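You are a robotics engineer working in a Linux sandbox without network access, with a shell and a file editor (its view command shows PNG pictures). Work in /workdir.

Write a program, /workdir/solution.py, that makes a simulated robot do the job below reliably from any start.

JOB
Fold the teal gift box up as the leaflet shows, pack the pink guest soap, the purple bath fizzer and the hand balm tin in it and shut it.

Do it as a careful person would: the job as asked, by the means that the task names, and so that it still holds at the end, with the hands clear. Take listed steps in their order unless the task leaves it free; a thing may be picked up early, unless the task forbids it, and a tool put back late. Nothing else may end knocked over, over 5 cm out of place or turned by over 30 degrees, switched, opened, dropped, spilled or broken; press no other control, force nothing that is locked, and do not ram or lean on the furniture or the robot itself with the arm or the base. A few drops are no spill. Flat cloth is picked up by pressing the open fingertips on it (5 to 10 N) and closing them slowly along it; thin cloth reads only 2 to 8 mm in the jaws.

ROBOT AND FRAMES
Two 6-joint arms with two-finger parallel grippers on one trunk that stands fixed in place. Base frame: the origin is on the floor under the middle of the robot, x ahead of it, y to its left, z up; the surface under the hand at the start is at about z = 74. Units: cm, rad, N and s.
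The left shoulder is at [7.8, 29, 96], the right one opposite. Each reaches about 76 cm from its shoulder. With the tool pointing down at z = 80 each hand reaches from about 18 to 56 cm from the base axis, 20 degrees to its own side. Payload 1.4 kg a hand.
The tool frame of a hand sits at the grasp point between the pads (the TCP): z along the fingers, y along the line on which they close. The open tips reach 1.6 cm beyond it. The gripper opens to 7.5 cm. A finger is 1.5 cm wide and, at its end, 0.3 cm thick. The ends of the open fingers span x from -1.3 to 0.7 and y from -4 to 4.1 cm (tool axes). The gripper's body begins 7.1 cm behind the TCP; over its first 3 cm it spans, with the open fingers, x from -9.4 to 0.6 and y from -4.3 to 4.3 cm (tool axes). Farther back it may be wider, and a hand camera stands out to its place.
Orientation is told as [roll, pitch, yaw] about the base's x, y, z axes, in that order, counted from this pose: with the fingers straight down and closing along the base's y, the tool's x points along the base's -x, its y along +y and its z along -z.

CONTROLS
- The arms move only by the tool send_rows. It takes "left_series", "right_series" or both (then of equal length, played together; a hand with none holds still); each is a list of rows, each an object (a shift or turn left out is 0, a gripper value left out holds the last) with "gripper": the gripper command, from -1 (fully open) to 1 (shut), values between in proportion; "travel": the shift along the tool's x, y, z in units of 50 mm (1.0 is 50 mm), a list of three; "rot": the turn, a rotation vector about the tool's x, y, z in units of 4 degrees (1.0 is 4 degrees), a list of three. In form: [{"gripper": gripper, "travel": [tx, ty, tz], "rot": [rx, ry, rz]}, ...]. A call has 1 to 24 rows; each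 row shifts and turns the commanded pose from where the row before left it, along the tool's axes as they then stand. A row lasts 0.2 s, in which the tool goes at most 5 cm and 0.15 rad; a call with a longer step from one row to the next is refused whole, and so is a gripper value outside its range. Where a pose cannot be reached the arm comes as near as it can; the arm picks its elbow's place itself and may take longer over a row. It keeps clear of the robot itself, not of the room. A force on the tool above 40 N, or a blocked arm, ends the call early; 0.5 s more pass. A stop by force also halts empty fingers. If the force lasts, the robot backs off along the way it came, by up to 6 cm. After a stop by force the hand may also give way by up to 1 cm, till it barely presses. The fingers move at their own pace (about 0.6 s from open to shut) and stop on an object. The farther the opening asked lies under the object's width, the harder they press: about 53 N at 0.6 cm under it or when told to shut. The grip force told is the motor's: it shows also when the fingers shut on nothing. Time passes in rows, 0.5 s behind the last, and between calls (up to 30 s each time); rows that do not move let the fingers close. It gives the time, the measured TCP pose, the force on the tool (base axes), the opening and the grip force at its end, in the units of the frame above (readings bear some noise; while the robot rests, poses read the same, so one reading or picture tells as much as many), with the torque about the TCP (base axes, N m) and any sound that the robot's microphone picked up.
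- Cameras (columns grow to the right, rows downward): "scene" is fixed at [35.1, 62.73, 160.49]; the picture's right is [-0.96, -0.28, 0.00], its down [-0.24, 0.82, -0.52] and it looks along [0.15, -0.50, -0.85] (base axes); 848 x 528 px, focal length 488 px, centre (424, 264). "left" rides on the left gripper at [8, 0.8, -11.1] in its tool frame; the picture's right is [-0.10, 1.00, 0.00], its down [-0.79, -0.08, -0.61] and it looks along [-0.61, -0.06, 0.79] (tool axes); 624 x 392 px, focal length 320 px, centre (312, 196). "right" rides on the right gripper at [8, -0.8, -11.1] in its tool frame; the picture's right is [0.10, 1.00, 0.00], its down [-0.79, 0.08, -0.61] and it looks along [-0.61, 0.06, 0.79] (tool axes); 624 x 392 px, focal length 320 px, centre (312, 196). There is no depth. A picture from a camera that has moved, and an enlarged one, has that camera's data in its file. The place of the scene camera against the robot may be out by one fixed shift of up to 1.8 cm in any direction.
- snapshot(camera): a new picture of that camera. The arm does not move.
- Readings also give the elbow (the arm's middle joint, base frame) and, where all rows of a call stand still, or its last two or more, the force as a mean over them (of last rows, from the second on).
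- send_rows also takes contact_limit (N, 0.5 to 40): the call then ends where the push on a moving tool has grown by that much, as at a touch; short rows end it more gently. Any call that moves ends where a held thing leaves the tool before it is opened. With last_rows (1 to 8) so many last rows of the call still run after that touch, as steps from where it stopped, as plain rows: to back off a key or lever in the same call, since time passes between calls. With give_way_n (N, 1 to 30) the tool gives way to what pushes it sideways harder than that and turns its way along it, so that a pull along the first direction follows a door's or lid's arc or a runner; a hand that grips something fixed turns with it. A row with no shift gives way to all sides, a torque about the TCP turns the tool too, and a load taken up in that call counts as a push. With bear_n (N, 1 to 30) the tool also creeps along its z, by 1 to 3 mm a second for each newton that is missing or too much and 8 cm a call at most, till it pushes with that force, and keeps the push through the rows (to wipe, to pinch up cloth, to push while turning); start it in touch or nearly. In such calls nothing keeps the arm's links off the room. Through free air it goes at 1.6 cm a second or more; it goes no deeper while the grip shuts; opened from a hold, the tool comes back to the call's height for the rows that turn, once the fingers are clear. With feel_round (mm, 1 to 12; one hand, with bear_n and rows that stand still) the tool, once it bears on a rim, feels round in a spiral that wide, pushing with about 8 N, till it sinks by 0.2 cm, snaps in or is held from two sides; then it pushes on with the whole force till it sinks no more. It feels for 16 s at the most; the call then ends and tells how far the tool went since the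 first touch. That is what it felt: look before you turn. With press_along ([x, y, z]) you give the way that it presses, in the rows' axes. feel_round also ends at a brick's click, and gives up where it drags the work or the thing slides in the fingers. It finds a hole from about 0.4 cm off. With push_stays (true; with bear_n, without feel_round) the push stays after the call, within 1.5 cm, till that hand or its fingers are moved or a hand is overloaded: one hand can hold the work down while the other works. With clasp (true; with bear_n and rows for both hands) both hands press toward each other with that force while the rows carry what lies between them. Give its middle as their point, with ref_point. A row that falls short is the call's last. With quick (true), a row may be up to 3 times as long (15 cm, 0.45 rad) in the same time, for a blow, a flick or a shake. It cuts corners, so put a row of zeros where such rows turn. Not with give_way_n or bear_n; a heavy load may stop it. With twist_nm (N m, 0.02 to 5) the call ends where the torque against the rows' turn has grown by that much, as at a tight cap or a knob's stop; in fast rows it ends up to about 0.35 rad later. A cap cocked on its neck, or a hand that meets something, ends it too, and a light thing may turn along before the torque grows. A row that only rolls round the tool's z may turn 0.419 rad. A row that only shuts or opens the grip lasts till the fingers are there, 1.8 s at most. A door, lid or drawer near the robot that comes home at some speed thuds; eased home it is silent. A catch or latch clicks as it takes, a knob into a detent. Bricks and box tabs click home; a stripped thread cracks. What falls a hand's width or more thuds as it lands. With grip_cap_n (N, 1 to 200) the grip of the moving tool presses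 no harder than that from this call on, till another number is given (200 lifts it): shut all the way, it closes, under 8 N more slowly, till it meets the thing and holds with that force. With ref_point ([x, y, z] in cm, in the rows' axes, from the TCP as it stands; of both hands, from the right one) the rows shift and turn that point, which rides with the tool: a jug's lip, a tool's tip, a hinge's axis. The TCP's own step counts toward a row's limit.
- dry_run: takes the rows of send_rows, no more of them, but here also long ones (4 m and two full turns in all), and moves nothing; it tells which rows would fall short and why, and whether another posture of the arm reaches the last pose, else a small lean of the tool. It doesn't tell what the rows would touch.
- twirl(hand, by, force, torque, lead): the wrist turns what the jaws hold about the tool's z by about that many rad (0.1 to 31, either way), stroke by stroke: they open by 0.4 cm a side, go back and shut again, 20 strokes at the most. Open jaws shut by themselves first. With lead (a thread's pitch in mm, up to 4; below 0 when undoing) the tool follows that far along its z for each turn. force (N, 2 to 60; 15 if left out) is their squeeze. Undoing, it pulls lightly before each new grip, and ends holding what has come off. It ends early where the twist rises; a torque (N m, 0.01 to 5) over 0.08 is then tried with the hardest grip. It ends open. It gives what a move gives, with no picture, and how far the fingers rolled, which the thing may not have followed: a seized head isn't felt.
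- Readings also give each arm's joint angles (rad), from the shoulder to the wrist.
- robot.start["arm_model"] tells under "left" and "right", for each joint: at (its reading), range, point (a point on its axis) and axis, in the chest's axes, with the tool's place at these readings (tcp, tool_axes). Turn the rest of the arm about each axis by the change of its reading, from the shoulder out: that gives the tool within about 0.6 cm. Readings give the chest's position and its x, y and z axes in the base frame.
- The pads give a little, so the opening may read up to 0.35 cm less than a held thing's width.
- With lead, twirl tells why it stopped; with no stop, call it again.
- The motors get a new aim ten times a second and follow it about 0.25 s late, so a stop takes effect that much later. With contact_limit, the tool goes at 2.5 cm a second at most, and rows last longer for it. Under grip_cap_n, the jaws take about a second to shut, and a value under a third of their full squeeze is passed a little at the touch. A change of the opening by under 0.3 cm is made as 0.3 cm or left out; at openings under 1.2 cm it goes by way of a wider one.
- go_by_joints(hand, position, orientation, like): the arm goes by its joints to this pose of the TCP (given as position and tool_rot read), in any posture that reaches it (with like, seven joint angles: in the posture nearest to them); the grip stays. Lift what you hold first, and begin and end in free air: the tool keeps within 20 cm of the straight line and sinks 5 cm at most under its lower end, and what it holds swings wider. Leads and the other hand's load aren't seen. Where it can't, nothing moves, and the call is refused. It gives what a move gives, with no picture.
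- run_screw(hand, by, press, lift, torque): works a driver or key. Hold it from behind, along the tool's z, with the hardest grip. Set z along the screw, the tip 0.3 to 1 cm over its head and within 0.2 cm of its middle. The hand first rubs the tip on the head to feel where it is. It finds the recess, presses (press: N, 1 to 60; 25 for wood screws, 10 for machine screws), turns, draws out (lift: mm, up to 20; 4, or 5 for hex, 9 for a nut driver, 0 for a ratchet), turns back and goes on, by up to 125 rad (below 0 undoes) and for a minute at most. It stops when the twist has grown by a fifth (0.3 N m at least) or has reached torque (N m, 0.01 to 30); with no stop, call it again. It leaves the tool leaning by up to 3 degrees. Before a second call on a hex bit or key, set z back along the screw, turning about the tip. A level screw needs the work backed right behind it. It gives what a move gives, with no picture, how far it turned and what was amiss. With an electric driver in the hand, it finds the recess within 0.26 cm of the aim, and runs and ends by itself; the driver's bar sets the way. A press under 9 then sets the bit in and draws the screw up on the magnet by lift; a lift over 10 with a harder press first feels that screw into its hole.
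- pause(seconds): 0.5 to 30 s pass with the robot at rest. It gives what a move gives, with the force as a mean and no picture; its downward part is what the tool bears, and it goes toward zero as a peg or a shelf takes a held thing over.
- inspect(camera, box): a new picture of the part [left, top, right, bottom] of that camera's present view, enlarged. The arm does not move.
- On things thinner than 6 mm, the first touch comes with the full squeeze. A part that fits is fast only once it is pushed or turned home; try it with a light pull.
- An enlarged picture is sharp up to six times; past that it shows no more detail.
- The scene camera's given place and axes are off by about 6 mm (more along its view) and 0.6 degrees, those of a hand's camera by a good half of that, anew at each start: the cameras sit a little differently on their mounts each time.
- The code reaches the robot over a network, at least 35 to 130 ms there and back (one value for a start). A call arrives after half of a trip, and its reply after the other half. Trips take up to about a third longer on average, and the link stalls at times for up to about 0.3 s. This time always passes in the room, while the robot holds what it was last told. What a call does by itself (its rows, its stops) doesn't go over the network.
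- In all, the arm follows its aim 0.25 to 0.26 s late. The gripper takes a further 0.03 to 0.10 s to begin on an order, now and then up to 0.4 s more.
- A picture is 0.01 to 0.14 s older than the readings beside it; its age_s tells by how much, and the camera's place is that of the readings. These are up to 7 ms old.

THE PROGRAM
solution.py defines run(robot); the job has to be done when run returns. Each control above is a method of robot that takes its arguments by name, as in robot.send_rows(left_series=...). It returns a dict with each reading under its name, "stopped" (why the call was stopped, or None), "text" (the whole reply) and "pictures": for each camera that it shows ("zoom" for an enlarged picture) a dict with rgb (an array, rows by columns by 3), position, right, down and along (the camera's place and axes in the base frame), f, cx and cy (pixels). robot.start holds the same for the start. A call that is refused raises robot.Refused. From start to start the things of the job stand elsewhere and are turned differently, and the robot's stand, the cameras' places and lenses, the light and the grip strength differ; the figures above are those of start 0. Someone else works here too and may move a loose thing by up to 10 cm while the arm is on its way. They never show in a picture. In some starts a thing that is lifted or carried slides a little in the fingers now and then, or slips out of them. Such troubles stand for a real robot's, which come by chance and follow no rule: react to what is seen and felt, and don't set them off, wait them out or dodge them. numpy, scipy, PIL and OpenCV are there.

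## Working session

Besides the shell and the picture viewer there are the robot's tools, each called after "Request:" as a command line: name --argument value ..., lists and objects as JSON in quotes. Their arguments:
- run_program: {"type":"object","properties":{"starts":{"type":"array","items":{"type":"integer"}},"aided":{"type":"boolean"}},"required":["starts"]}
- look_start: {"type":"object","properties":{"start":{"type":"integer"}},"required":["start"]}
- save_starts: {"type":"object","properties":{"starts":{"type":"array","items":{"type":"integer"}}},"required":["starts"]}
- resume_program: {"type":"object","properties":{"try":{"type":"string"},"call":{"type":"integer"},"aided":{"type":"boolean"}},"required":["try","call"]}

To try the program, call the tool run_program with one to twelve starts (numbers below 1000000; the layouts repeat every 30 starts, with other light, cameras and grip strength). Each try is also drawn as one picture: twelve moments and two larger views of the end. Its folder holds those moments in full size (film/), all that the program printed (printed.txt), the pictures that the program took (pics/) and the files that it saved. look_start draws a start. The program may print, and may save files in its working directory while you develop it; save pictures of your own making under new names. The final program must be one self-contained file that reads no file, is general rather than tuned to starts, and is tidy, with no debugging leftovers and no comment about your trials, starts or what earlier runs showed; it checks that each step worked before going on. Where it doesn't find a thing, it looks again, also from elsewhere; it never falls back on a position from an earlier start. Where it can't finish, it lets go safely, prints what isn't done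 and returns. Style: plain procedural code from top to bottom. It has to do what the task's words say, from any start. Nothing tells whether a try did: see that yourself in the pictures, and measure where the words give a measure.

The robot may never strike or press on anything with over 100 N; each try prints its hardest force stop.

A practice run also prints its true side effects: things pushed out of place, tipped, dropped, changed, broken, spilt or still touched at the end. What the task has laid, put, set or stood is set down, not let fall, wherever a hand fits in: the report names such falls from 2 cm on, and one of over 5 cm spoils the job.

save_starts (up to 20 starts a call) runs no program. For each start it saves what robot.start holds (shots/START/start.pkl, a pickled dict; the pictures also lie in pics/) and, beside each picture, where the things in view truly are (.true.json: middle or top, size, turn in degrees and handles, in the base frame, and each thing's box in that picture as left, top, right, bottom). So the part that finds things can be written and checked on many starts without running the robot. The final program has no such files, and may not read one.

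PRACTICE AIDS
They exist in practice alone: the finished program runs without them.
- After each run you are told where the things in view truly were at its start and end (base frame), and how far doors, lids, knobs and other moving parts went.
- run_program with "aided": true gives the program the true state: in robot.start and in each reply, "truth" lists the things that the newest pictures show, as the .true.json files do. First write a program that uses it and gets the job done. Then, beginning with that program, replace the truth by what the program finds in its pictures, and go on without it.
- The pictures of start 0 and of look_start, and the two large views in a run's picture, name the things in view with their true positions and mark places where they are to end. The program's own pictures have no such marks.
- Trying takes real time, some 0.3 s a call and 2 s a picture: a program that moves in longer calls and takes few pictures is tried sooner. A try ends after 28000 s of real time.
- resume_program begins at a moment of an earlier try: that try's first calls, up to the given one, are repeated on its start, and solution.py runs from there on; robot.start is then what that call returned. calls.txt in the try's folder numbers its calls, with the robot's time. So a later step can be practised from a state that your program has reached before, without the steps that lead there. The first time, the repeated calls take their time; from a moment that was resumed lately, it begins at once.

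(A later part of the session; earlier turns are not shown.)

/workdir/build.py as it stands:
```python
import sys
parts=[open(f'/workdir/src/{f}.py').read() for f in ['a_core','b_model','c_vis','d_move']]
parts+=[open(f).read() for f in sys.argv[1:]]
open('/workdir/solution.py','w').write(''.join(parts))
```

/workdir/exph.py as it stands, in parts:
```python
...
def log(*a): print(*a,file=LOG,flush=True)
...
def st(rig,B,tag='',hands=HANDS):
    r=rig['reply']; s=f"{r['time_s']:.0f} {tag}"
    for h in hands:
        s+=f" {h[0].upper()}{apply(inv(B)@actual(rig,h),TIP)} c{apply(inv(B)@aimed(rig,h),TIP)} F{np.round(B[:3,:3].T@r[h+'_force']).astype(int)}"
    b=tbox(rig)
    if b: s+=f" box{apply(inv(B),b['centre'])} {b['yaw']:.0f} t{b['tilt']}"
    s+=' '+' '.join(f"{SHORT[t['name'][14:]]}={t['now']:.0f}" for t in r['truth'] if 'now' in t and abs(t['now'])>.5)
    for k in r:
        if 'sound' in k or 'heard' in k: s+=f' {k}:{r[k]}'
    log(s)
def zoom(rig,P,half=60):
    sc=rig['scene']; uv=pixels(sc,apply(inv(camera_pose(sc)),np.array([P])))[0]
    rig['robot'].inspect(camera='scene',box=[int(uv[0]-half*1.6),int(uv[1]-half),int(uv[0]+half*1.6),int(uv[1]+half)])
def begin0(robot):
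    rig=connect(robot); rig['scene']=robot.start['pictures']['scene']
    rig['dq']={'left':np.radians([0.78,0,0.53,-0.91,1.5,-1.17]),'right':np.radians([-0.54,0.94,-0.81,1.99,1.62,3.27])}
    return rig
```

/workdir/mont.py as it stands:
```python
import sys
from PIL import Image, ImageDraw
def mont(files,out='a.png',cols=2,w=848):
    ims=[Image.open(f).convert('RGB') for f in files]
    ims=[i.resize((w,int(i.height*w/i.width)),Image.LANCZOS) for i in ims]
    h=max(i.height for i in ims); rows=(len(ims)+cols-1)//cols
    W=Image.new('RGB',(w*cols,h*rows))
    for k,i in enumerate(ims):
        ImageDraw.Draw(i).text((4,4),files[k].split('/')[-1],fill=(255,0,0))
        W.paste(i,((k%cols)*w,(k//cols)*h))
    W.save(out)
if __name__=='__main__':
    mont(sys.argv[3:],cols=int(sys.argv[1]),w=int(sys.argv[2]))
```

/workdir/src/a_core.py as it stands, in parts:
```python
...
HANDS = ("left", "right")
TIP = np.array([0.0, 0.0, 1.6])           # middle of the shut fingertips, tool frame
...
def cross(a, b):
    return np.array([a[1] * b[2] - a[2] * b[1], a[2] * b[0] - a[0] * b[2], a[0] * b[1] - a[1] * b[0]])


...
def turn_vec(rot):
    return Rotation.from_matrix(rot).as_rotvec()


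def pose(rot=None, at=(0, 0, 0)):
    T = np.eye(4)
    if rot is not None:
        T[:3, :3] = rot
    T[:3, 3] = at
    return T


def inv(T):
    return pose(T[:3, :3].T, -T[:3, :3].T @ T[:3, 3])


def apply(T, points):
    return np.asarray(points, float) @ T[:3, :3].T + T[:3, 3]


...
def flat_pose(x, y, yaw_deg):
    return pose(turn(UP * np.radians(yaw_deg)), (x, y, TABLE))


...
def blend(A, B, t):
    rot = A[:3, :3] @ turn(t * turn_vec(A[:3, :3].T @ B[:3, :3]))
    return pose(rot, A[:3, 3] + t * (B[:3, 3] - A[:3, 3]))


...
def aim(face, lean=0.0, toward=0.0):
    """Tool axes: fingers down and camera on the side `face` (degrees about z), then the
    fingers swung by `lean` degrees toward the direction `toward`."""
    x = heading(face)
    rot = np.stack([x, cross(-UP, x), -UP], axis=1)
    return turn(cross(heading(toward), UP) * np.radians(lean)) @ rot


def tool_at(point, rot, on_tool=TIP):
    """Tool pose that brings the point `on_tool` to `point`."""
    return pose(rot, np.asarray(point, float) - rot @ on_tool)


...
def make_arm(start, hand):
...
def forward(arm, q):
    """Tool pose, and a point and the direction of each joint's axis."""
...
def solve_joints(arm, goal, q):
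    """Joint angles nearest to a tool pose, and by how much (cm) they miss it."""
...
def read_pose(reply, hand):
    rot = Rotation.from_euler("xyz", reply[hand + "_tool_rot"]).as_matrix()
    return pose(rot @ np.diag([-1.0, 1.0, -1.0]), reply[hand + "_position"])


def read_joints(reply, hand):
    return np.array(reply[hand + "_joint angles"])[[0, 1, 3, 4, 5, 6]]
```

```bash
cd /workdir; cat > src/d_move.py <<'E'


# ---------------------------------------------------------------- moving

STIFFNESS = np.array([80.0, 80, 80, 10, 10, 10])      # N m per rad
FRICTION = np.array([0.4, 0.7, 0.7, 0.06, 0.06, 0.06])  # N m
NO_PUSH = np.zeros(3)


def connect(robot):
    start = robot.start
    rig = {"robot": robot, "reply": start,
           "arm": {h: make_arm(start, h) for h in HANDS},
           "command": {h: read_pose(start, h) for h in HANDS},
           "dq": {h: np.zeros(6) for h in HANDS}, "aim": {}}
    return rig


def actual(rig, hand):
    arm, q = rig["arm"][hand], read_joints(rig["reply"], hand)
    return forward(arm, q + rig["dq"][hand])[0] @ inv(forward(arm, q)[0]) @ read_pose(rig["reply"], hand)


def levers(arm, q):
    """Joint torques (N m) per newton at the fingertips."""
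    T, points, axes = forward(arm, q)
    return np.cross(axes, apply(T, TIP) - points) / 100


def felt(rig, hand):
    """The force that the fingertips exert, from how far the joints lag behind their command."""
    arm, q = rig["arm"][hand], read_joints(rig["reply"], hand)
    torque = STIFFNESS * (solve_joints(arm, rig["command"][hand], q)[0] - q)
    return np.linalg.lstsq(levers(arm, q) / FRICTION[:, None], torque / FRICTION, rcond=None)[0]


def aimed(rig, hand):
    return rig["aim"].get(hand) or (actual(rig, hand), NO_PUSH)


def send(rig, poses, grips=None, **options):
    """Plays equally long lists of commanded poses (one per row) for one or both hands."""
    count = len(next(iter(poses.values())))
    for first in range(0, count, 24):
        series = {}
        for hand, path in poses.items():
            rows = []
            arm = rig["arm"][hand]
            q = read_joints(rig["reply"], hand) + rig["dq"][hand]
            for goal, push in path[first:first + 24]:
                q, miss = solve_joints(arm, goal, q)
                if miss > 0.3: print("MISS", hand, round(miss, 1), q)
                rig["aim"][hand] = (goal, push)
                goal = forward(arm, q - rig["dq"][hand] + levers(arm, q) @ push / STIFFNESS)[0]
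                step = inv(rig["command"][hand]) @ goal
                row = {"travel": (step[:3, 3] / 5).tolist(), "rot": (np.degrees(turn_vec(step[:3, :3])) / 4).tolist()}
                if grips and hand in grips:
                    row["gripper"] = float(1 - grips[hand] / 3.75)
                rows.append(row)
                rig["command"][hand] = goal
            series[hand + "_series"] = rows
        rig["reply"] = rig["robot"].send_rows(**series, **options)
        if rig["reply"]["stopped"] or "short" in rig["reply"]["text"]:
            print("STOP", [l for l in rig["reply"]["text"].split("\n") if "short" in l or "stop" in l])
            for hand in poses:
                rig["command"][hand] = read_pose(rig["reply"], hand)
                rig["aim"].pop(hand)
            return False
    return True


def glide(rig, paths, step=2.5, grips=None, **options):
    paths = {h: [w if isinstance(w, tuple) else (w, NO_PUSH) for w in p] for h, p in paths.items()}
    rows = {h: [] for h in paths}
    last = {h: aimed(rig, h) for h in paths}
    for k in range(max(len(p) for p in paths.values())):
        goals = {h: p[min(k, len(p) - 1)] for h, p in paths.items()}
        count = 1
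        for h in paths:
            d = inv(last[h][0]) @ goals[h][0]
            count = max(count, int(np.ceil(np.linalg.norm(d[:3, 3]) / step - 1e-6)),
                        int(np.ceil(np.linalg.norm(goals[h][1] - last[h][1]) / min(2.0, 3 * step))),
                        int(np.ceil(np.linalg.norm(turn_vec(d[:3, :3])) / min(0.12, 0.08 * step + 0.03))))
        for h in paths:
            for t in (np.arange(count) + 1) / count:
                rows[h].append((blend(last[h][0], goals[h][0], t), last[h][1] + t * (goals[h][1] - last[h][1])))
        last = goals
    return send(rig, rows, grips, **options)
E
python3 - <<'E'
s=open('exph.py').read()
s=s.replace("c{apply(inv(B)@aimed(rig,h),TIP)} F{np.round(B[:3,:3].T@r[h+'_force']).astype(int)}","F{np.round(B[:3,:3].T@felt(rig,h),1)}")
open('exph.py','w').write(s)
E
cat > exp.py <<'E'

def run(robot):
    rig=begin0(robot); B=flat_pose(43.5,18,-11.3)
    def W(p,R,F=(0,0,0)): return (B@tool_at(p,R),B[:3,:3]@F)
    Rr=aim(240,30,50); Rl=aim(100,10,0)
    glide(rig,{'left':[W((-14,12,18),Rl)],'right':[W((4,-10,12),Rr)]},4,{'left':0,'right':0})
    robot.snapshot(camera='scene')
    glide(rig,{'right':[W((5,-5,1.5),Rr)]},3); st(rig,B,'',['right'])
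    glide(rig,{'right':[W((5,-5,.4),Rr),W((5,-5,.4),Rr,(0,0,-12))]},.5); st(rig,B,'press',['right'])
    glide(rig,{'left':[W((-15.6,3,8),Rl),W((-15.6,3,1),Rl)]},3)
    glide(rig,{'left':[W((-15.6,3,-.1),Rl),W((-15.6,3,-.1),Rl,(0,0,-2))]},.5); st(rig,B,'down',['left'])
    for f in (2,4,5):
        glide(rig,{'left':[W((-15.1,3,-.1),Rl,(f,0,-.5))]},.5); st(rig,B,'in',['left'])
    for a in (3,6,9,12,18,25,35,45):
        r=5.45; t=np.radians(a)
        glide(rig,{'left':[W((-9.65-r*np.cos(t),3,r*np.sin(t)-.1),Rl,(5*np.cos(t),0,-5*np.sin(t)+1))]},.3); st(rig,B,f'arc{a}',['left'])
        if a in(12,45): zoom(rig,apply(B,(-14,3,2)),40)
    glide(rig,{'left':[W((-17,3,3),Rl)]},1); st(rig,B,'off',['left'])
    rig['reply']=robot.pause(seconds=5); st(rig,B,'wait',['left'])
E
python3 build.py exph.py exp.py
```

```text
(no output)
```

Request:
run_program --starts '[0]' --aided true

```text
start 0: the program ran to its end; ended at 30 s after 21 calls; force stops 0; side effects: wb box is still touched; picture: runs/009_start0/film.png
truly, at the start (base frame, cm): teal gift box middle [43.5, 18.0, 74.1], turned -11.0 degrees; pink guest soap middle [41.5, -5.8, 75.2], turned 159.0 degrees; teal gift box inside top [43.5, 18.2, 74.3], turned -11.0 degrees; purple bath fizzer middle [43.3, -21.9, 75.1], turned -155.0 degrees; hand balm tin middle [57.3, -14.0, 75.0], turned -154.0 degrees; teal gift box left front ear middle [29.3, 9.9, 74.1], turned to -0.0 degrees (shut 90.0, open 0.0); teal gift box left side middle [31.4, 20.4, 74.1], turned to 0.0 degrees (shut 90.0, open 0.0); teal gift box front wall middle [41.4, 7.4, 74.1], turned to -0.0 degrees (shut 90.0, open 0.0); teal gift box wall top middle [40.8, 4.5, 74.1], turned to -0.0 degrees (shut 90.0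, open 0.0); teal gift box inner wall middle [40.2, 1.6, 74.1], turned to -0.0 degrees (shut 90.0, open 0.0); teal gift box left back ear middle [33.6, 31.0, 74.1], turned to 0.0 degrees (shut 90.0, open 0.0); teal gift box back wall middle [45.6, 28.6, 74.1], turned to -0.0 degrees (shut 90.0, open 0.0); teal gift box right front ear middle [53.5, 5.0, 74.1], turned to -0.0 degrees (shut 90.0, open 0.0); teal gift box right side middle [55.6, 15.6, 74.1], turned to 0.0 degrees (shut 90.0, open 0.0); teal gift box left lid wing middle [36.7, 41.3, 74.1], turned to 0.0 degrees (shut 90.0, open 0.0); teal gift box lid middle [47.7, 38.7, 74.1], turned to 0.0 degrees (shut 90.0, open 0.0)
truly, at the end (base frame, cm): teal gift box middle [44.1, 18.1, 74.1], turned -15.0 degrees; pink guest soap middle [41.5, -5.8, 75.2], turned 159.0 degrees; teal gift box inside top [44.1, 18.2, 74.3], turned -15.0 degrees; purple bath fizzer middle [43.3, -21.9, 75.1], turned -155.0 degrees; hand balm tin middle [57.3, -14.0, 75.0], turned -154.0 degrees; teal gift box front wall middle [41.4, 7.6, 74.2], turned to 0.0 degrees (shut 90.0, open 0.0); teal gift box left side middle [32.2, 21.2, 74.1], turned to -0.0 degrees (shut 90.0, open 0.0); teal gift box wall top middle [40.6, 4.7, 74.2], turned to -0.0 degrees (shut 90.0, open 0.0); teal gift box right front ear middle [53.3, 4.6, 74.2], turned to 0.0 degrees (shut 90.0, open 0.0); teal gift box right side middle [56.0, 15.0, 74.2], turned to 0.0 degrees (shut 90.0, open 0.0); teal gift box left back ear middle [34.9, 31.6, 74.2], turned to 0.0 degrees (shut 90.0, open 0.0); teal gift box inner wall middle [39.9, 1.8, 74.2], turned to -0.0 degrees (shut 90.0, open 0.0); teal gift box left front ear middle [29.5, 10.7, 74.2], turned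 to 0.0 degrees (shut 90.0, open 0.0); teal gift box back wall middle [46.8, 28.5, 74.1], turned to -0.0 degrees (shut 90.0, open 0.0); teal gift box right back ear middle [58.7, 25.4, 74.2], turned to 0.0 degrees (shut 90.0, open 0.0); teal gift box left lid wing middle [38.6, 41.7, 74.2], turned to 0.0 degrees (shut 90.0, open 0.0)
truly, parts that move: teal gift box left front ear turns from 90 (shut) to 0 (open) degrees: -0 at the start, -0 to -0 on the way, 0 at the end; teal gift box left side turns from 90 (shut) to 0 (open) degrees: 0 at the start, 0 to 0 on the way, -0 at the end; teal gift box front wall turns from 90 (shut) to 0 (open) degrees: -0 at the start, -0 to -0 on the way, 0 at the end; teal gift box wall top turns from 90 (shut) to 0 (open) degrees: -0 at the start, -0 to -0 on the way, -0 at the end; teal gift box inner wall turns from 90 (shut) to 0 (open) degrees: -0 at the start, -0 to -0 on the way, -0 at the end; teal gift box left back ear turns from 90 (shut) to 0 (open) degrees: 0 at the start, 0 to 0 on the way, 0 at the end; teal gift box back wall turns from 90 (shut) to 0 (open) degrees: -0 at the start, -0 to -0 on the way, -0 at the end; teal gift box right front ear turns from 90 (shut) to 0 (open) degrees: -0 at the start, -0 to -0 on the way, 0 at the end
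```

```bash
cd /workdir; R=$(ls -d runs/* | tail -1); cat $R/log.txt; python3 mont.py 2 600 $R/pics/*zoom.png
```

```text
5  R[ 4.94 -5.19  1.66] F[ 0.3  0.5 -0.7] box[0.  0.  0.1] -11 t0 
8 press R[ 4.74 -5.29  0.07] F[  0.3   0.2 -11.7] box[0.  0.  0.1] -11 t0 
12 down L[-15.83   3.04  -0.17] F[ 0.   0.  -0.9] box[0.  0.  0.1] -11 t0 
12 in L[-15.16   3.02  -0.08] F[ 2.1  0.2 -1.1] box[0.  0.  0.1] -11 t0 
14 in L[-15.06   2.97  -0.08] F[ 3.7  0.1 -0.1] box[0.  0.  0.1] -11 t0 
14 in L[-14.33   2.93   0.08] F[ 4.  -0.1  0.3] box[0.57 0.22 0.1 ] -15 t0 
15 arc3 L[-10.77   2.14   1.44] F[0.3 0.1 0.9] box[0.57 0.22 0.1 ] -15 t0 
16 arc6 L[-10.47   2.14   1.88] F[-0.4  0.1  1.2] box[0.57 0.22 0.1 ] -15 t0 
17 arc9 L[-10.56   2.16   2.08] F[-0.5 -0.1  1.4] box[0.57 0.22 0.1 ] -15 t0 
18 arc12 L[-10.63   2.22   2.28] F[-0.5 -0.1  1.2] box[0.57 0.22 0.1 ] -15 t0 
19 arc18 L[-10.83   2.25   2.78] F[-0.1 -0.1  0.6] box[0.57 0.22 0.1 ] -15 t0 
20 arc25 L[-10.83   2.2    3.26] F[ 0.1 -0.  -0.7] box[0.57 0.22 0.1 ] -15 t0 
21 arc35 L[-10.96   2.44   3.81] F[ 0.1 -0.2  0.5] box[0.57 0.22 0.1 ] -15 t0 
23 arc45 L[-11.12   2.47   4.15] F[-0.5 -0.3  1.4] box[0.57 0.22 0.1 ] -15 t0 
24 off L[-16.86   3.09   3.02] F[-0.1 -0.2  0.6] box[0.57 0.22 0.1 ] -15 t0 
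30 wait L[-16.87   3.09   3.01] F[-0.  -0.2  0.9] box[0.57 0.22 0.1 ] -15 t0 
```

View /workdir/a.png

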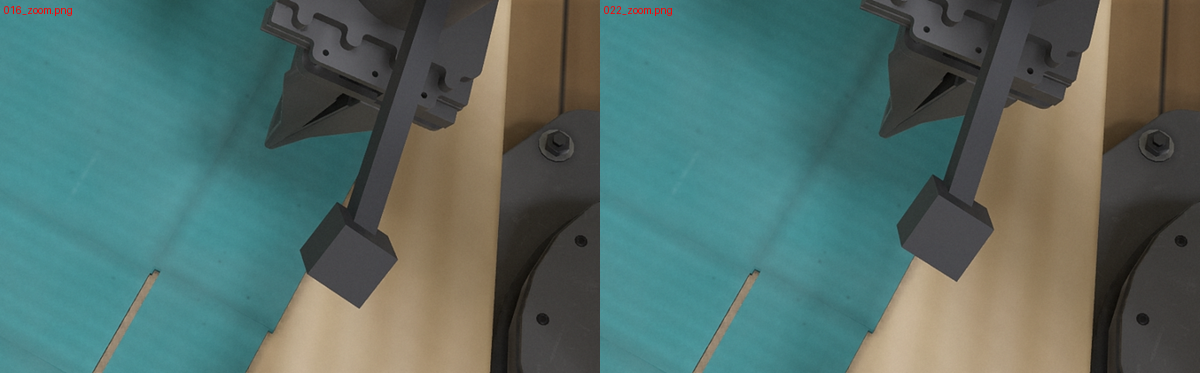

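```bash
cd /workdir; python3 - <<'E'
s=open('src/d_move.py').read()
s=s.replace('"aim": {}}','"aim": {}, "tip": {h: TIP for h in HANDS}}')
s=s.replace('def levers(arm, q):','def levers(arm, q, tip):').replace('apply(T, TIP) - points','apply(T, tip) - points').replace('levers(arm, q) /','levers(arm, q, rig["tip"][hand]) /').replace('levers(arm, q) @','levers(arm, q, rig["tip"][hand]) @')
open('src/d_move.py','w').write(s)
s=open('exph.py').read()
s=s.replace("actual(rig,h),TIP)","actual(rig,h),rig['tip'][h])").replace("={t['now']:.0f}","={t['now']:.1f}").replace(">.5)",">.15)")
s+='''
def begin18(robot):
    rig=connect(robot); rig['scene']=robot.start['pictures']['scene']
    rig['dq']={'left':np.radians([-0.76,1.26,-0.39,2.69,1.25,7.1]),'right':np.radians([0.09,-0.29,1.57,-0.81,-1.15,-5.56])}
    return rig,flat_pose(41.6,11.6,16.8)@pose(None,(-.77,.31,0))
'''
open('exph.py','w').write(s)
E
cat > exp.py <<'E'

def run(robot):
    rig,B=begin18(robot)
    def W(p,R,F=(0,0,0),tip=TIP): return (B@tool_at(p,R,tip),B[:3,:3]@F)
    Rl=aim(150,30,290)
    glide(rig,{'left':[W((-2,-2,14),Rl)],'right':[W((-2,-28,16),aim(180))]},4,{'left':0,'right':0})
    robot.snapshot(camera='scene')
    glide(rig,{'left':[W((-2,-9,1.5),Rl)]},3)
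    glide(rig,{'left':[W((-2,-9,.4),Rl),W((-2,-9,.4),Rl,(0,0,-14))]},.8); st(rig,B,'press',['left'])
    for w,face,lean in ((0,180,10),(0,180,25),(0,90,3),(7.5,180,15),(7.5,180,30),(7.5,180,50)):
        log('---',w,face,lean)
        R=aim(face,lean,90); tip=TIP+[0,-w/2-(.15 if w else 0),0]; rig['tip']['right']=tip
        V=lambda v,z,F=(0,0,0): W((-2,v,z),R,F,tip)
        glide(rig,{'right':[V(-21,6),V(-20.3,1)]},3,{'right':w})
        glide(rig,{'right':[V(-20.3,0),V(-20.3,0,(0,0,-3))]},.5); st(rig,B,'down',['right'])
        z0=apply(inv(B)@actual(rig,'right'),tip)[2]
        glide(rig,{'right':[V(-19.5,z0,(0,2,-1)),V(-19.5,z0,(0,4,-1))]},.3); st(rig,B,'in',['right'])
        v0=apply(inv(B)@actual(rig,'right'),tip)[1]
        for z in (.15,.3,.5,.8,1.2):
            glide(rig,{'right':[V(v0,z0+z,(0,4,0))]},.1); st(rig,B,f'up{z}',['right'])
            if apply(inv(B)@actual(rig,'right'),tip)[1]>v0+1.2: break
        zoom(rig,apply(B,(-2,-19,1)),25)
        glide(rig,{'right':[V(-21,3)]},1); st(rig,B,'off',['right'])
E
python3 build.py exph.py exp.py
```

```text
(no output)
```

Request:
run_program --starts '[18]' --aided true

```text
start 18: the program ran to its end; ended at 85 s after 64 calls; force stops 0; side effects: wb box is still touched; wb box front is still touched; picture: runs/010_start18/film.png
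truly, at the start (base frame, cm): teal gift box middle [41.6, 11.6, 74.1], turned 17.0 degrees; pink guest soap middle [29.4, -14.4, 75.2], turned -113.0 degrees; teal gift box inside top [41.5, 11.8, 74.3], turned 17.0 degrees; purple bath fizzer middle [48.6, -14.2, 75.1], turned 37.0 degrees; hand balm tin middle [52.4, -26.2, 75.0], turned 71.0 degrees; teal gift box left side middle [29.8, 8.0, 74.1], turned to 0.0 degrees (shut 90.0, open 0.0); teal gift box left front ear middle [32.9, -2.3, 74.1], turned to -0.0 degrees (shut 90.0, open 0.0); teal gift box left back ear middle [26.7, 18.3, 74.1], turned to 0.0 degrees (shut 90.0, open 0.0); teal gift box front wall middle [44.7, 1.2, 74.1], turned to -0.0 degrees (shut 90.0, open 0.0); teal gift box back wall middle [38.4, 22.0, 74.1], turned to -0.0 degrees (shut 90.0, open 0.0); teal gift box wall top middle [45.6, -1.6, 74.1], turned to -0.0 degrees (shut 90.0, open 0.0); teal gift box left lid wing middle [24.5, 28.9, 74.1], turned to 0.0 degrees (shut 90.0, open 0.0); teal gift box inner wall middle [46.4, -4.4, 74.1], turned to -0.0 degrees (shut 90.0, open 0.0); teal gift box lid middle [35.4, 31.8, 74.1], turned to 0.0 degrees (shut 90.0, open 0.0); teal gift box right side middle [53.3, 15.2, 74.1], turned to 0.0 degrees (shut 90.0, open 0.0); teal gift box right front ear middle [56.5, 4.9, 74.1], turned to -0.0 degrees (shut 90.0, open 0.0)
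truly, at the end (base frame, cm): teal gift box middle [41.5, 11.7, 74.2], turned 17.0 degrees; pink guest soap middle [29.4, -14.4, 75.2], turned -113.0 degrees; teal gift box inside top [41.5, 11.9, 74.3], turned 17.0 degrees; purple bath fizzer middle [42.7, -21.2, 75.1], turned 35.0 degrees; hand balm tin middle [52.4, -26.2, 75.0], turned 71.0 degrees; teal gift box front wall middle [44.7, 1.4, 74.1], turned to 0.0 degrees (shut 90.0, open 0.0); teal gift box wall top middle [45.5, -1.5, 74.2], turned to 0.1 degrees (shut 90.0, open 0.0); teal gift box inner wall middle [46.4, -4.3, 74.2], turned to 0.3 degrees (shut 90.0, open 0.0); teal gift box left front ear middle [32.9, -2.1, 74.2], turned to 0.0 degrees (shut 90.0, open 0.0); teal gift box left side middle [29.7, 8.1, 74.2], turned to 0.0 degrees (shut 90.0, open 0.0); teal gift box right front ear middle [56.4, 5.0, 74.2], turned to 0.0 degrees (shut 90.0, open 0.0); teal gift box right side middle [53.3, 15.3, 74.2], turned to 0.0 degrees (shut 90.0, open 0.0); teal gift box back wall middle [38.4, 22.1, 74.2], turned to -0.0 degrees (shut 90.0, open 0.0); teal gift box left back ear middle [26.6, 18.4, 74.2], turned to -0.0 degrees (shut 90.0, open 0.0); teal gift box right back ear middle [50.1, 25.6, 74.2], turned to -0.0 degrees (shut 90.0, open 0.0); teal gift box lid middle [35.4, 31.9, 74.1], turned to 0.0 degrees (shut 90.0, open 0.0)
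truly, parts that move: teal gift box left side turns from 90 (shut) to 0 (open) degrees: 0 at the start, 0 to 0 on the way, 0 at the end; teal gift box left front ear turns from 90 (shut) to 0 (open) degrees: -0 at the start, -0 to -0 on the way, 0 at the end; teal gift box left back ear turns from 90 (shut) to 0 (open) degrees: 0 at the start, 0 to 0 on the way, -0 at the end; teal gift box front wall turns from 90 (shut) to 0 (open) degrees: -0 at the start, -0 to 3.1 on the way, 0 at the end; teal gift box back wall turns from 90 (shut) to 0 (open) degrees: -0 at the start, -0 to -0 on the way, -0 at the end; teal gift box wall top turns from 90 (shut) to 0 (open) degrees: -0 at the start, -0 to 1.4 on the way, 0.1 at the end; teal gift box left lid wing turns from 90 (shut) to 0 (open) degrees: 0 at the start, 0 to 0 on the way, 0 at the end; teal gift box inner wall turns from 90 (shut) to 0 (open) degrees: -0 at the start, -0 to 1.3 on the way, 0.3 at the end
```

```bash
cd /workdir; R=$(ls -d runs/* | tail -1); cat $R/log.txt; python3 mont.py 3 500 $R/pics/*zoom.png
```

```text
7 press L[-2.26 -8.38 -0.03] F[  0.7  -1.1 -14.2] box[ 0.77 -0.31  0.2 ] 17 t0 
--- 0 180 10
10 down R[ -2.18 -20.56  -0.36] F[-0.1  0.2 -1.8] box[ 0.77 -0.31  0.2 ] 17 t0 
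12 in R[ -2.01 -19.19  -0.31] F[-0.2  3.4 -0.9] box[ 0.77 -0.31  0.2 ] 17 t0 
13 up0.15 R[ -2.04 -19.16  -0.24] F[-0.1  3.7 -0.4] box[ 0.67 -0.28  0.2 ] 17 t0 front=0.2
14 up0.3 R[ -2.01 -19.17  -0.11] F[-0.   3.7 -0.5] box[ 0.67 -0.28  0.2 ] 17 t0 front=0.9
15 up0.5 R[ -2.01 -19.17   0.02] F[ 0.1  3.7 -0.2] box[ 0.67 -0.28  0.2 ] 17 t0 front=1.4 top=0.2
16 up0.8 R[ -2.   -19.17   0.09] F[-0.1  3.5  0.5] box[ 0.67 -0.28  0.2 ] 17 t0 front=1.4 top=0.2
18 up1.2 R[ -2.01 -19.13   0.34] F[-0.1  3.4  1. ] box[ 0.67 -0.28  0.2 ] 17 t0 inner=0.6 front=2.4 top=0.8
19 off R[ -2.17 -20.95   2.58] F[ 0.2 -0.3  1.1] box[ 0.67 -0.28  0.2 ] 17 t0 front=0.5 inner=0.8 top=1.1
--- 0 180 25
22 down R[ -2.1  -20.62  -0.38] F[ 0.1  0.4 -2.1] box[ 0.67 -0.28  0.2 ] 17 t0 front=0.5 inner=0.8 top=1.1
24 in R[ -2.17 -19.13  -0.27] F[-0.   3.4 -1. ] box[ 0.67 -0.28  0.2 ] 17 t0 front=0.4 inner=0.8 top=1.0
25 up0.15 R[ -2.23 -19.13  -0.24] F[-0.1  3.8 -0.6] box[ 0.67 -0.28  0.2 ] 17 t0 front=0.6 inner=0.8 top=1.0
26 up0.3 R[ -2.2  -19.12  -0.21] F[-0.1  3.5 -0.1] box[ 0.67 -0.28  0.2 ] 17 t0 front=0.7 inner=0.8 top=1.0
27 up0.5 R[ -2.16 -19.1   -0.16] F[-0.2  3.4  0.2] box[ 0.67 -0.28  0.2 ] 17 t0 front=0.8 inner=0.8 top=1.0
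28 up0.8 R[ -2.2  -19.08  -0.01] F[-0.1  3.3  0.5] box[ 0.67 -0.28  0.2 ] 17 t0 front=1.5 inner=0.8 top=1.0
30 up1.2 R[ -2.17 -19.08   0.28] F[0.  3.2 0.7] box[ 0.67 -0.28  0.2 ] 17 t0 front=3.1 inner=0.8 top=1.1
31 off R[ -2.23 -20.89   2.64] F[-0.1 -0.6  1.2] box[ 0.67 -0.28  0.2 ] 17 t0 top=1.1 inner=1.2
--- 0 90 3
36 down R[ -2.36 -20.46  -0.4 ] F[ 0.2  0.1 -2.1] box[ 0.67 -0.28  0.2 ] 17 t0 inner=1.2 top=1.1
38 in R[ -2.28 -19.56  -0.34] F[ 0.4  4.1 -1.9] box[ 0.67 -0.28  0.2 ] 17 t0 inner=0.9 top=0.8
39 up0.15 R[ -2.27 -19.58  -0.29] F[ 0.4  4.  -0.5] box[ 0.67 -0.28  0.2 ] 17 t0 inner=0.9 top=0.8
40 up0.3 R[ -2.29 -19.5   -0.24] F[0.3 3.7 0. ] box[ 0.7  -0.19  0.2 ] 17 t0 inner=0.9 top=0.8
41 up0.5 R[ -2.19 -19.5   -0.19] F[0.1 3.6 0.6] box[ 0.7  -0.19  0.2 ] 17 t0 inner=0.9 top=0.8
43 up0.8 R[ -2.12 -19.53  -0.  ] F[0.  3.5 0.9] box[ 0.7  -0.19  0.2 ] 17 t0 inner=0.9 top=0.8
44 up1.2 R[ -2.13 -17.78   0.74] F[-0.   0.4  1.2] box[ 0.7  -0.19  0.2 ] 17 t0 inner=0.9 top=0.8
45 off R[ -2.08 -20.84   2.67] F[-0.  -0.6  1. ] box[ 0.7  -0.19  0.2 ] 17 t0 inner=0.9 top=0.8
--- 7.5 180 15
50 down R[ -2.12 -20.59  -0.36] F[-0.2  0.1 -1.9] box[ 0.7  -0.19  0.2 ] 17 t0 inner=0.9 top=0.8
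52 in R[ -2.21 -19.05  -0.23] F[ 0.   3.1 -1.3] box[ 0.7  -0.19  0.2 ] 17 t0 inner=0.6 top=0.5
54 up0.15 R[ -2.21 -19.    -0.15] F[ 0.2  3.5 -0.4] box[ 0.7  -0.19  0.2 ] 17 t0 inner=0.6 front=0.6 top=0.5
55 up0.3 R[ -2.2  -19.    -0.05] F[ 0.2  3.5 -0.1] box[ 0.7  -0.19  0.2 ] 17 t0 inner=0.6 front=0.9 top=0.7
56 up0.5 R[ -2.2  -18.98   0.22] F[ 0.4  3.7 -0.6] box[ 0.7  -0.19  0.2 ] 17 t0 inner=1.0 front=1.7 top=1.3
57 up0.8 R[ -2.21 -18.99   0.21] F[0.4 3.5 0.5] box[ 0.7  -0.19  0.2 ] 17 t0 inner=1.0 front=1.7 top=1.3
59 up1.2 R[ -2.21 -18.99   0.24] F[0.2 3.4 1.8] box[ 0.7  -0.19  0.2 ] 17 t0 inner=1.0 front=1.7 top=1.4
60 off R[ -2.05 -20.89   2.54] F[-0.1 -0.3  1.5] box[ 0.7  -0.19  0.2 ] 17 t0 inner=1.2 top=1.1
--- 7.5 180 30
63 down R[ -2.14 -20.55  -0.33] F[ 0.1  0.4 -2.3] box[ 0.7  -0.19  0.2 ] 17 t0 inner=1.2 top=1.1
65 in R[ -2.18 -19.    -0.28] F[ 0.1  3.  -0.7] box[ 0.7  -0.19  0.2 ] 17 t0 inner=0.8 top=0.7
66 up0.15 R[ -2.19 -18.96  -0.26] F[ 0.1  3.7 -0.5] box[ 0.7  -0.19  0.2 ] 17 t0 inner=0.8 top=0.7
68 up0.3 R[ -2.11 -18.99  -0.2 ] F[-0.   3.7 -0.2] box[ 0.7  -0.19  0.2 ] 17 t0 inner=0.8 top=0.7
69 up0.5 R[ -2.15 -18.97  -0.18] F[-0.1  3.4  0.6] box[ 0.7  -0.19  0.2 ] 17 t0 inner=0.8 front=0.2 top=0.7
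70 up0.8 R[ -2.16 -18.98  -0.08] F[-0.2  3.2  1.1] box[ 0.7  -0.19  0.2 ] 17 t0 inner=0.8 front=0.8 top=0.8
71 up1.2 R[ -2.17 -18.97   0.25] F[-0.2  3.1  1.5] box[ 0.7  -0.19  0.2 ] 17 t0 inner=1.0 front=1.7 top=1.4
72 off R[ -2.11 -20.93   2.63] F[-0.1 -0.5  1.2] box[ 0.7  -0.19  0.2 ] 17 t0 top=1.1 inner=1.3
--- 7.5 180 50
75 down R[ -2.04 -20.6   -0.33] F[ 0.3  0.4 -2.3] box[ 0.7  -0.19  0.2 ] 17 t0 inner=1.3 top=1.1
77 in R[ -2.15 -18.94  -0.2 ] F[-0.   2.7 -0.5] box[ 0.7  -0.19  0.2 ] 17 t0 inner=0.8 top=0.7
79 up0.15 R[ -2.17 -18.87  -0.19] F[ 0.2  3.8 -0.6] box[ 0.7  -0.19  0.2 ] 17 t0 inner=0.8 top=0.7
80 up0.3 R[ -2.2  -18.9   -0.21] F[ 0.1  3.8 -0.6] box[ 0.7  -0.19  0.2 ] 17 t0 inner=0.8 top=0.7
81 up0.5 R[ -2.22 -18.89  -0.19] F[ 0.1  3.6 -0.3] box[ 0.7  -0.19  0.2 ] 17 t0 inner=0.8 top=0.7
82 up0.8 R[ -2.37 -17.76   0.41] F[0.  1.  0.6] box[ 0.7  -0.19  0.2 ] 17 t0 inner=0.3
84 up1.2 R[ -2.42 -17.5    0.86] F[0.1 0.4 0.9] box[ 0.7  -0.19  0.2 ] 17 t0 inner=0.3
85 off R[ -2.24 -20.85   2.62] F[ 0.  -0.5  0.2] box[ 0.7  -0.19  0.2 ] 17 t0 inner=0.3
```

```bash
cd /workdir; cat > exp.py <<'E'

def run(robot):
    rig,B=begin18(robot)
    def W(p,R,F=(0,0,0),tip=TIP): return (B@tool_at(p,R,tip),B[:3,:3]@F)
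    Rl=aim(150,35,290)
    glide(rig,{'left':[W((-2,2,14),Rl)],'right':[W((-2,-28,16),aim(180))]},4,{'left':0,'right':0})
    robot.snapshot(camera='scene')
    glide(rig,{'left':[W((-2,0,1.5),Rl)]},3)
    glide(rig,{'left':[W((-2,0,.4),Rl),W((-2,0,.4),Rl,(0,0,-14))]},.8); st(rig,B,'press',['left'])
    R=aim(180,20,90)
    V=lambda v,z,F=(0,0,0): W((-2,v,z),R,F)
    now=lambda: apply(inv(B)@actual(rig,'right'),TIP)
    glide(rig,{'right':[V(-21,6),V(-20.3,1)]},3)
    glide(rig,{'right':[V(-20.3,0),V(-20.3,0,(0,0,-3))]},.5)
    z0=now()[2]
    glide(rig,{'right':[V(-19.5,z0,(0,2,-1)),V(-19.5,z0,(0,5,-1))]},.3); st(rig,B,'in',['right'])
    v0=now()[1]; r=-8.15-v0
    for a in (4,8,12,16,20,25,30):
        t=np.radians(a)
        glide(rig,{'right':[V(-8.15-r*np.cos(t),z0+r*np.sin(t),(0,5*np.cos(t)+np.sin(t),np.cos(t)-5*np.sin(t)))]},.15); st(rig,B,f'up{a}',['right'])
    zoom(rig,apply(B,(-2,-15,1)),60)
    p=now()
    glide(rig,{'right':[V(p[1],p[2]),V(-22,p[2])]},1); st(rig,B,'off',['right'])
    for i in range(3): rig['reply']=robot.pause(seconds=3); st(rig,B,'wait',[])
    R=aim(180,40,90)
    glide(rig,{'right':[V(-22,0.4),V(-18,0.4)]},1); st(rig,B,'under',['right'])
    for amax in (45,70,95):
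        for a in np.arange(5,amax+1,10):
            t=np.radians(a); r=9.5
            glide(rig,{'right':[V(-8.15-r*np.cos(t),r*np.sin(t))]},.6); st(rig,B,f'up{a}',['right'])
        for a in np.arange(amax-10,4,-15):
            t=np.radians(a)
            glide(rig,{'right':[V(-8.15-r*np.cos(t),r*np.sin(t))]},.8); st(rig,B,f'dn{a}',['right'])
    zoom(rig,apply(B,(-2,-15,1)),60)
E
python3 build.py exph.py exp.py
```

```text
(no output)
```

Request:
run_program --starts '[18]' --aided true

```text
start 18: the program ran to its end; ended at 83 s after 56 calls; force stops 0; side effects: wb box is still touched; picture: runs/011_start18/film.png
truly, at the start (base frame, cm): teal gift box middle [41.6, 11.6, 74.1], turned 17.0 degrees; pink guest soap middle [29.4, -14.4, 75.2], turned -113.0 degrees; teal gift box inside top [41.5, 11.8, 74.3], turned 17.0 degrees; purple bath fizzer middle [48.6, -14.2, 75.1], turned 37.0 degrees; hand balm tin middle [52.4, -26.2, 75.0], turned 71.0 degrees; teal gift box left side middle [29.8, 8.0, 74.1], turned to 0.0 degrees (shut 90.0, open 0.0); teal gift box left front ear middle [32.9, -2.3, 74.1], turned to -0.0 degrees (shut 90.0, open 0.0); teal gift box left back ear middle [26.7, 18.3, 74.1], turned to 0.0 degrees (shut 90.0, open 0.0); teal gift box front wall middle [44.7, 1.2, 74.1], turned to -0.0 degrees (shut 90.0, open 0.0); teal gift box back wall middle [38.4, 22.0, 74.1], turned to -0.0 degrees (shut 90.0, open 0.0); teal gift box wall top middle [45.6, -1.6, 74.1], turned to -0.0 degrees (shut 90.0, open 0.0); teal gift box left lid wing middle [24.5, 28.9, 74.1], turned to 0.0 degrees (shut 90.0, open 0.0); teal gift box inner wall middle [46.4, -4.4, 74.1], turned to -0.0 degrees (shut 90.0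, open 0.0); teal gift box lid middle [35.4, 31.8, 74.1], turned to 0.0 degrees (shut 90.0, open 0.0); teal gift box right side middle [53.3, 15.2, 74.1], turned to 0.0 degrees (shut 90.0, open 0.0); teal gift box right front ear middle [56.5, 4.9, 74.1], turned to -0.0 degrees (shut 90.0, open 0.0)
truly, at the end (base frame, cm): teal gift box middle [41.5, 11.6, 74.1], turned 17.0 degrees; pink guest soap middle [29.4, -14.4, 75.2], turned -113.0 degrees; teal gift box inside top [41.5, 11.8, 74.3], turned 17.0 degrees; purple bath fizzer middle [41.6, -14.9, 75.1], turned 38.0 degrees; hand balm tin middle [52.4, -26.2, 75.0], turned 71.0 degrees; teal gift box inner wall middle [46.4, -4.4, 74.3], turned to 0.9 degrees (shut 90.0, open 0.0); teal gift box wall top middle [45.5, -1.6, 74.2], turned to 1.1 degrees (shut 90.0, open 0.0); teal gift box front wall middle [44.7, 1.3, 74.2], turned to 0.1 degrees (shut 90.0, open 0.0); teal gift box back wall middle [38.4, 22.0, 74.1], turned to 0.0 degrees (shut 90.0, open 0.0); teal gift box left side middle [29.7, 8.1, 74.2], turned to 0.0 degrees (shut 90.0, open 0.0); teal gift box left front ear middle [32.9, -2.2, 74.2], turned to 0.0 degrees (shut 90.0, open 0.0); teal gift box left back ear middle [26.6, 18.3, 74.2], turned to 0.0 degrees (shut 90.0, open 0.0); teal gift box right side middle [53.3, 15.2, 74.2], turned to 0.0 degrees (shut 90.0, open 0.0); teal gift box right front ear middle [56.4, 4.9, 74.2], turned to 0.0 degrees (shut 90.0, open 0.0); teal gift box right back ear middle [50.2, 25.5, 74.2], turned to 0.0 degrees (shut 90.0, open 0.0); teal gift box lid middle [35.4, 31.8, 74.1], turned to -0.0 degrees (shut 90.0, open 0.0)
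truly, parts that move: teal gift box left side turns from 90 (shut) to 0 (open) degrees: 0 at the start, 0 to 0 on the way, 0 at the end; teal gift box left front ear turns from 90 (shut) to 0 (open) degrees: -0 at the start, -0 to -0 on the way, 0 at the end; teal gift box left back ear turns from 90 (shut) to 0 (open) degrees: 0 at the start, 0 to 0 on the way, 0 at the end; teal gift box front wall turns from 90 (shut) to 0 (open) degrees: -0 at the start, -0 to 1.9 on the way, 0.1 at the end; teal gift box back wall turns from 90 (shut) to 0 (open) degrees: -0 at the start, -0 to -0 on the way, 0 at the end; teal gift box wall top turns from 90 (shut) to 0 (open) degrees: -0 at the start, -0 to 1.3 on the way, 1.1 at the end; teal gift box left lid wing turns from 90 (shut) to 0 (open) degrees: 0 at the start, 0 to 0 on the way, 0 at the end; teal gift box inner wall turns from 90 (shut) to 0 (open) degrees: -0 at the start, -0 to 1 on the way, 0.9 at the end
```

```bash
cd /workdir; R=$(ls -d runs/* | tail -1); cat $R/log.txt | sed 's/box.*t[0-9]*  *\(.*=\)/\1/' ; python3 mont.py 2 600 $R/pics/*zoom.png
```

```text
7 press L[-2.16  0.35  0.1 ] F[  0.8  -0.9 -14.1] box[ 0.67 -0.28  0.1 ] 17 t0 
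12 in R[ -2.18 -19.12  -0.28] F[ 0.1  4.3 -0.9] box[ 0.67 -0.28  0.1 ] 17 t0 
14 up4 R[ -2.15 -19.05   0.23] F[0.1 4.8 0.3] inner=0.4 top=0.6 front=1.9
16 up8 R[ -2.47 -16.71   1.3 ] F[0.4 0.5 1.6] inner=1.0 top=1.3 front=0.5
17 up12 R[ -2.28 -16.56   1.91] F[-0.1  0.2  1.4] inner=1.0 top=1.3 front=0.5
19 up16 R[ -2.17 -16.3    2.73] F[0.3 0.4 0.8] inner=1.0 top=1.3 front=0.5
21 up20 R[ -2.14 -16.02   3.45] F[0.  0.1 0.8] inner=1.0 top=1.3 front=0.5
23 up25 R[ -2.34 -15.87   4.03] F[-0.1  0.1  0.6] inner=1.0 top=1.3 front=0.5
25 up30 R[ -2.29 -15.3    4.77] F[ 0.1 -0.2  0.9] inner=1.0 top=1.3 front=0.5
27 off R[ -1.95 -21.9    4.38] F[-0.4 -0.5  1.1] inner=1.0 top=1.3 front=0.5
31 wait inner=1.0 top=1.3 front=0.5
34 wait inner=1.0 top=1.3 front=0.5
38 wait inner=1.0 top=1.3 front=0.5
40 under R[ -2.03 -19.09   0.04] F[-0.   2.7 -1.5] inner=1.0 top=1.3 front=0.2
41 up5 R[ -2.17 -18.08   0.46] F[0.3 0.9 0.9] inner=1.0 top=1.1
42 up15 R[ -2.08 -17.73   1.75] F[-0.1  0.5  1.2] inner=1.0 top=1.1
44 up25 R[ -2.04 -17.15   3.35] F[-0.   0.4  1.2] inner=1.0 top=1.1
45 up35 R[ -1.97 -16.19   4.86] F[-0.3 -0.2  1.7] inner=1.0 top=1.1
46 up45 R[ -2.04 -15.16   6.02] F[0.1 0.  1.5] inner=1.0 top=1.1
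47 dn35 R[ -1.85 -15.98   5.79] F[0.2 0.6 0.2] inner=1.0 top=1.1
49 dn20 R[ -2.02 -17.15   3.45] F[0.2 0.4 0.6] inner=1.0 top=1.1
50 dn5 R[ -2.03 -17.56   1.03] F[0.2 0.  0.9] inner=1.0 top=1.1
51 up5 R[ -2.09 -17.56   0.94] F[ 0.3 -0.   1. ] inner=1.0 top=1.1
52 up15 R[ -2.03 -17.47   1.94] F[-0.3 -0.3  1.6] inner=1.0 top=1.1
53 up25 R[ -2.1  -17.03   3.35] F[-0.3 -0.   1.4] inner=1.0 top=1.1
54 up35 R[ -2.04 -16.14   4.84] F[-0.2 -0.2  1.5] inner=1.0 top=1.1
55 up45 R[ -1.95 -15.05   6.22] F[0.1 0.1 1. ] inner=1.0 top=1.1
57 up55 R[ -1.86 -13.7    7.22] F[ 0.1 -0.   1.1] top=1.1 inner=1.0
58 up65 R[ -2.01 -12.35   8.22] F[0.2 0.2 0.7] top=1.1 inner=1.0
59 dn60 R[ -2.06 -12.75   8.01] F[ 0.2 -0.5  1.2] top=1.1 inner=1.0
60 dn45 R[ -1.93 -14.87   7.05] F[0.2 0.4 0.2] inner=0.9 top=1.1
62 dn30 R[ -2.02 -16.32   5.11] F[0.1 0.2 0.4] inner=0.9 top=1.1
63 dn15 R[ -2.05 -17.3    2.66] F[0.  0.2 0.6] inner=0.9 top=1.1
64 up5 R[ -2.05 -17.57   1.13] F[0.  0.2 0.6] inner=0.9 top=1.1
65 up15 R[ -2.23 -17.45   1.74] F[-0.1 -0.5  1.9] inner=0.9 top=1.1
66 up25 R[ -2.04 -16.97   3.35] F[-0.5 -0.1  1.4] inner=0.9 top=1.1
68 up35 R[ -2.15 -16.1    4.75] F[-0.3 -0.5  1.7] inner=0.9 top=1.1
69 up45 R[ -2.17 -15.05   6.02] F[-0.3 -0.3  1.4] inner=0.9 top=1.1
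70 up55 R[ -2.13 -13.75   7.2 ] F[-0.1 -0.2  1.1] top=1.1 inner=0.9
71 up65 R[ -2.14 -12.32   8.09] F[-0.  -0.   0.7] top=1.1 inner=0.9
72 up75 R[ -2.32 -10.77   8.8 ] F[0.3 0.1 0.3] top=1.1 inner=0.9
73 up85 R[-2.16 -9.01  9.48] F[ 0.7  0.6 -0.5] top=1.1 inner=0.9
74 up95 R[-2.13 -7.37  9.71] F[ 0.6  0.8 -0.7] top=1.1 inner=0.9
76 dn85 R[-1.97 -8.84  9.32] F[-0.  -0.3  0.4] top=1.1 inner=0.9
77 dn70 R[ -1.85 -11.32   8.78] F[-0.1 -0.4  0.7] top=1.1 inner=0.9
78 dn55 R[ -1.89 -13.5    7.99] F[-0.   0.1  0.2] top=1.1 inner=0.9
80 dn40 R[ -1.94 -15.3    6.4 ] F[ 0.1 -0.   0.3] inner=0.9 top=1.1
81 dn25 R[ -1.89 -16.67   4.26] F[-0.  -0.1  0.5] inner=0.9 top=1.1
82 dn10 R[ -2.06 -17.51   1.79] F[0.1 0.2 0.2] inner=0.9 top=1.1
```

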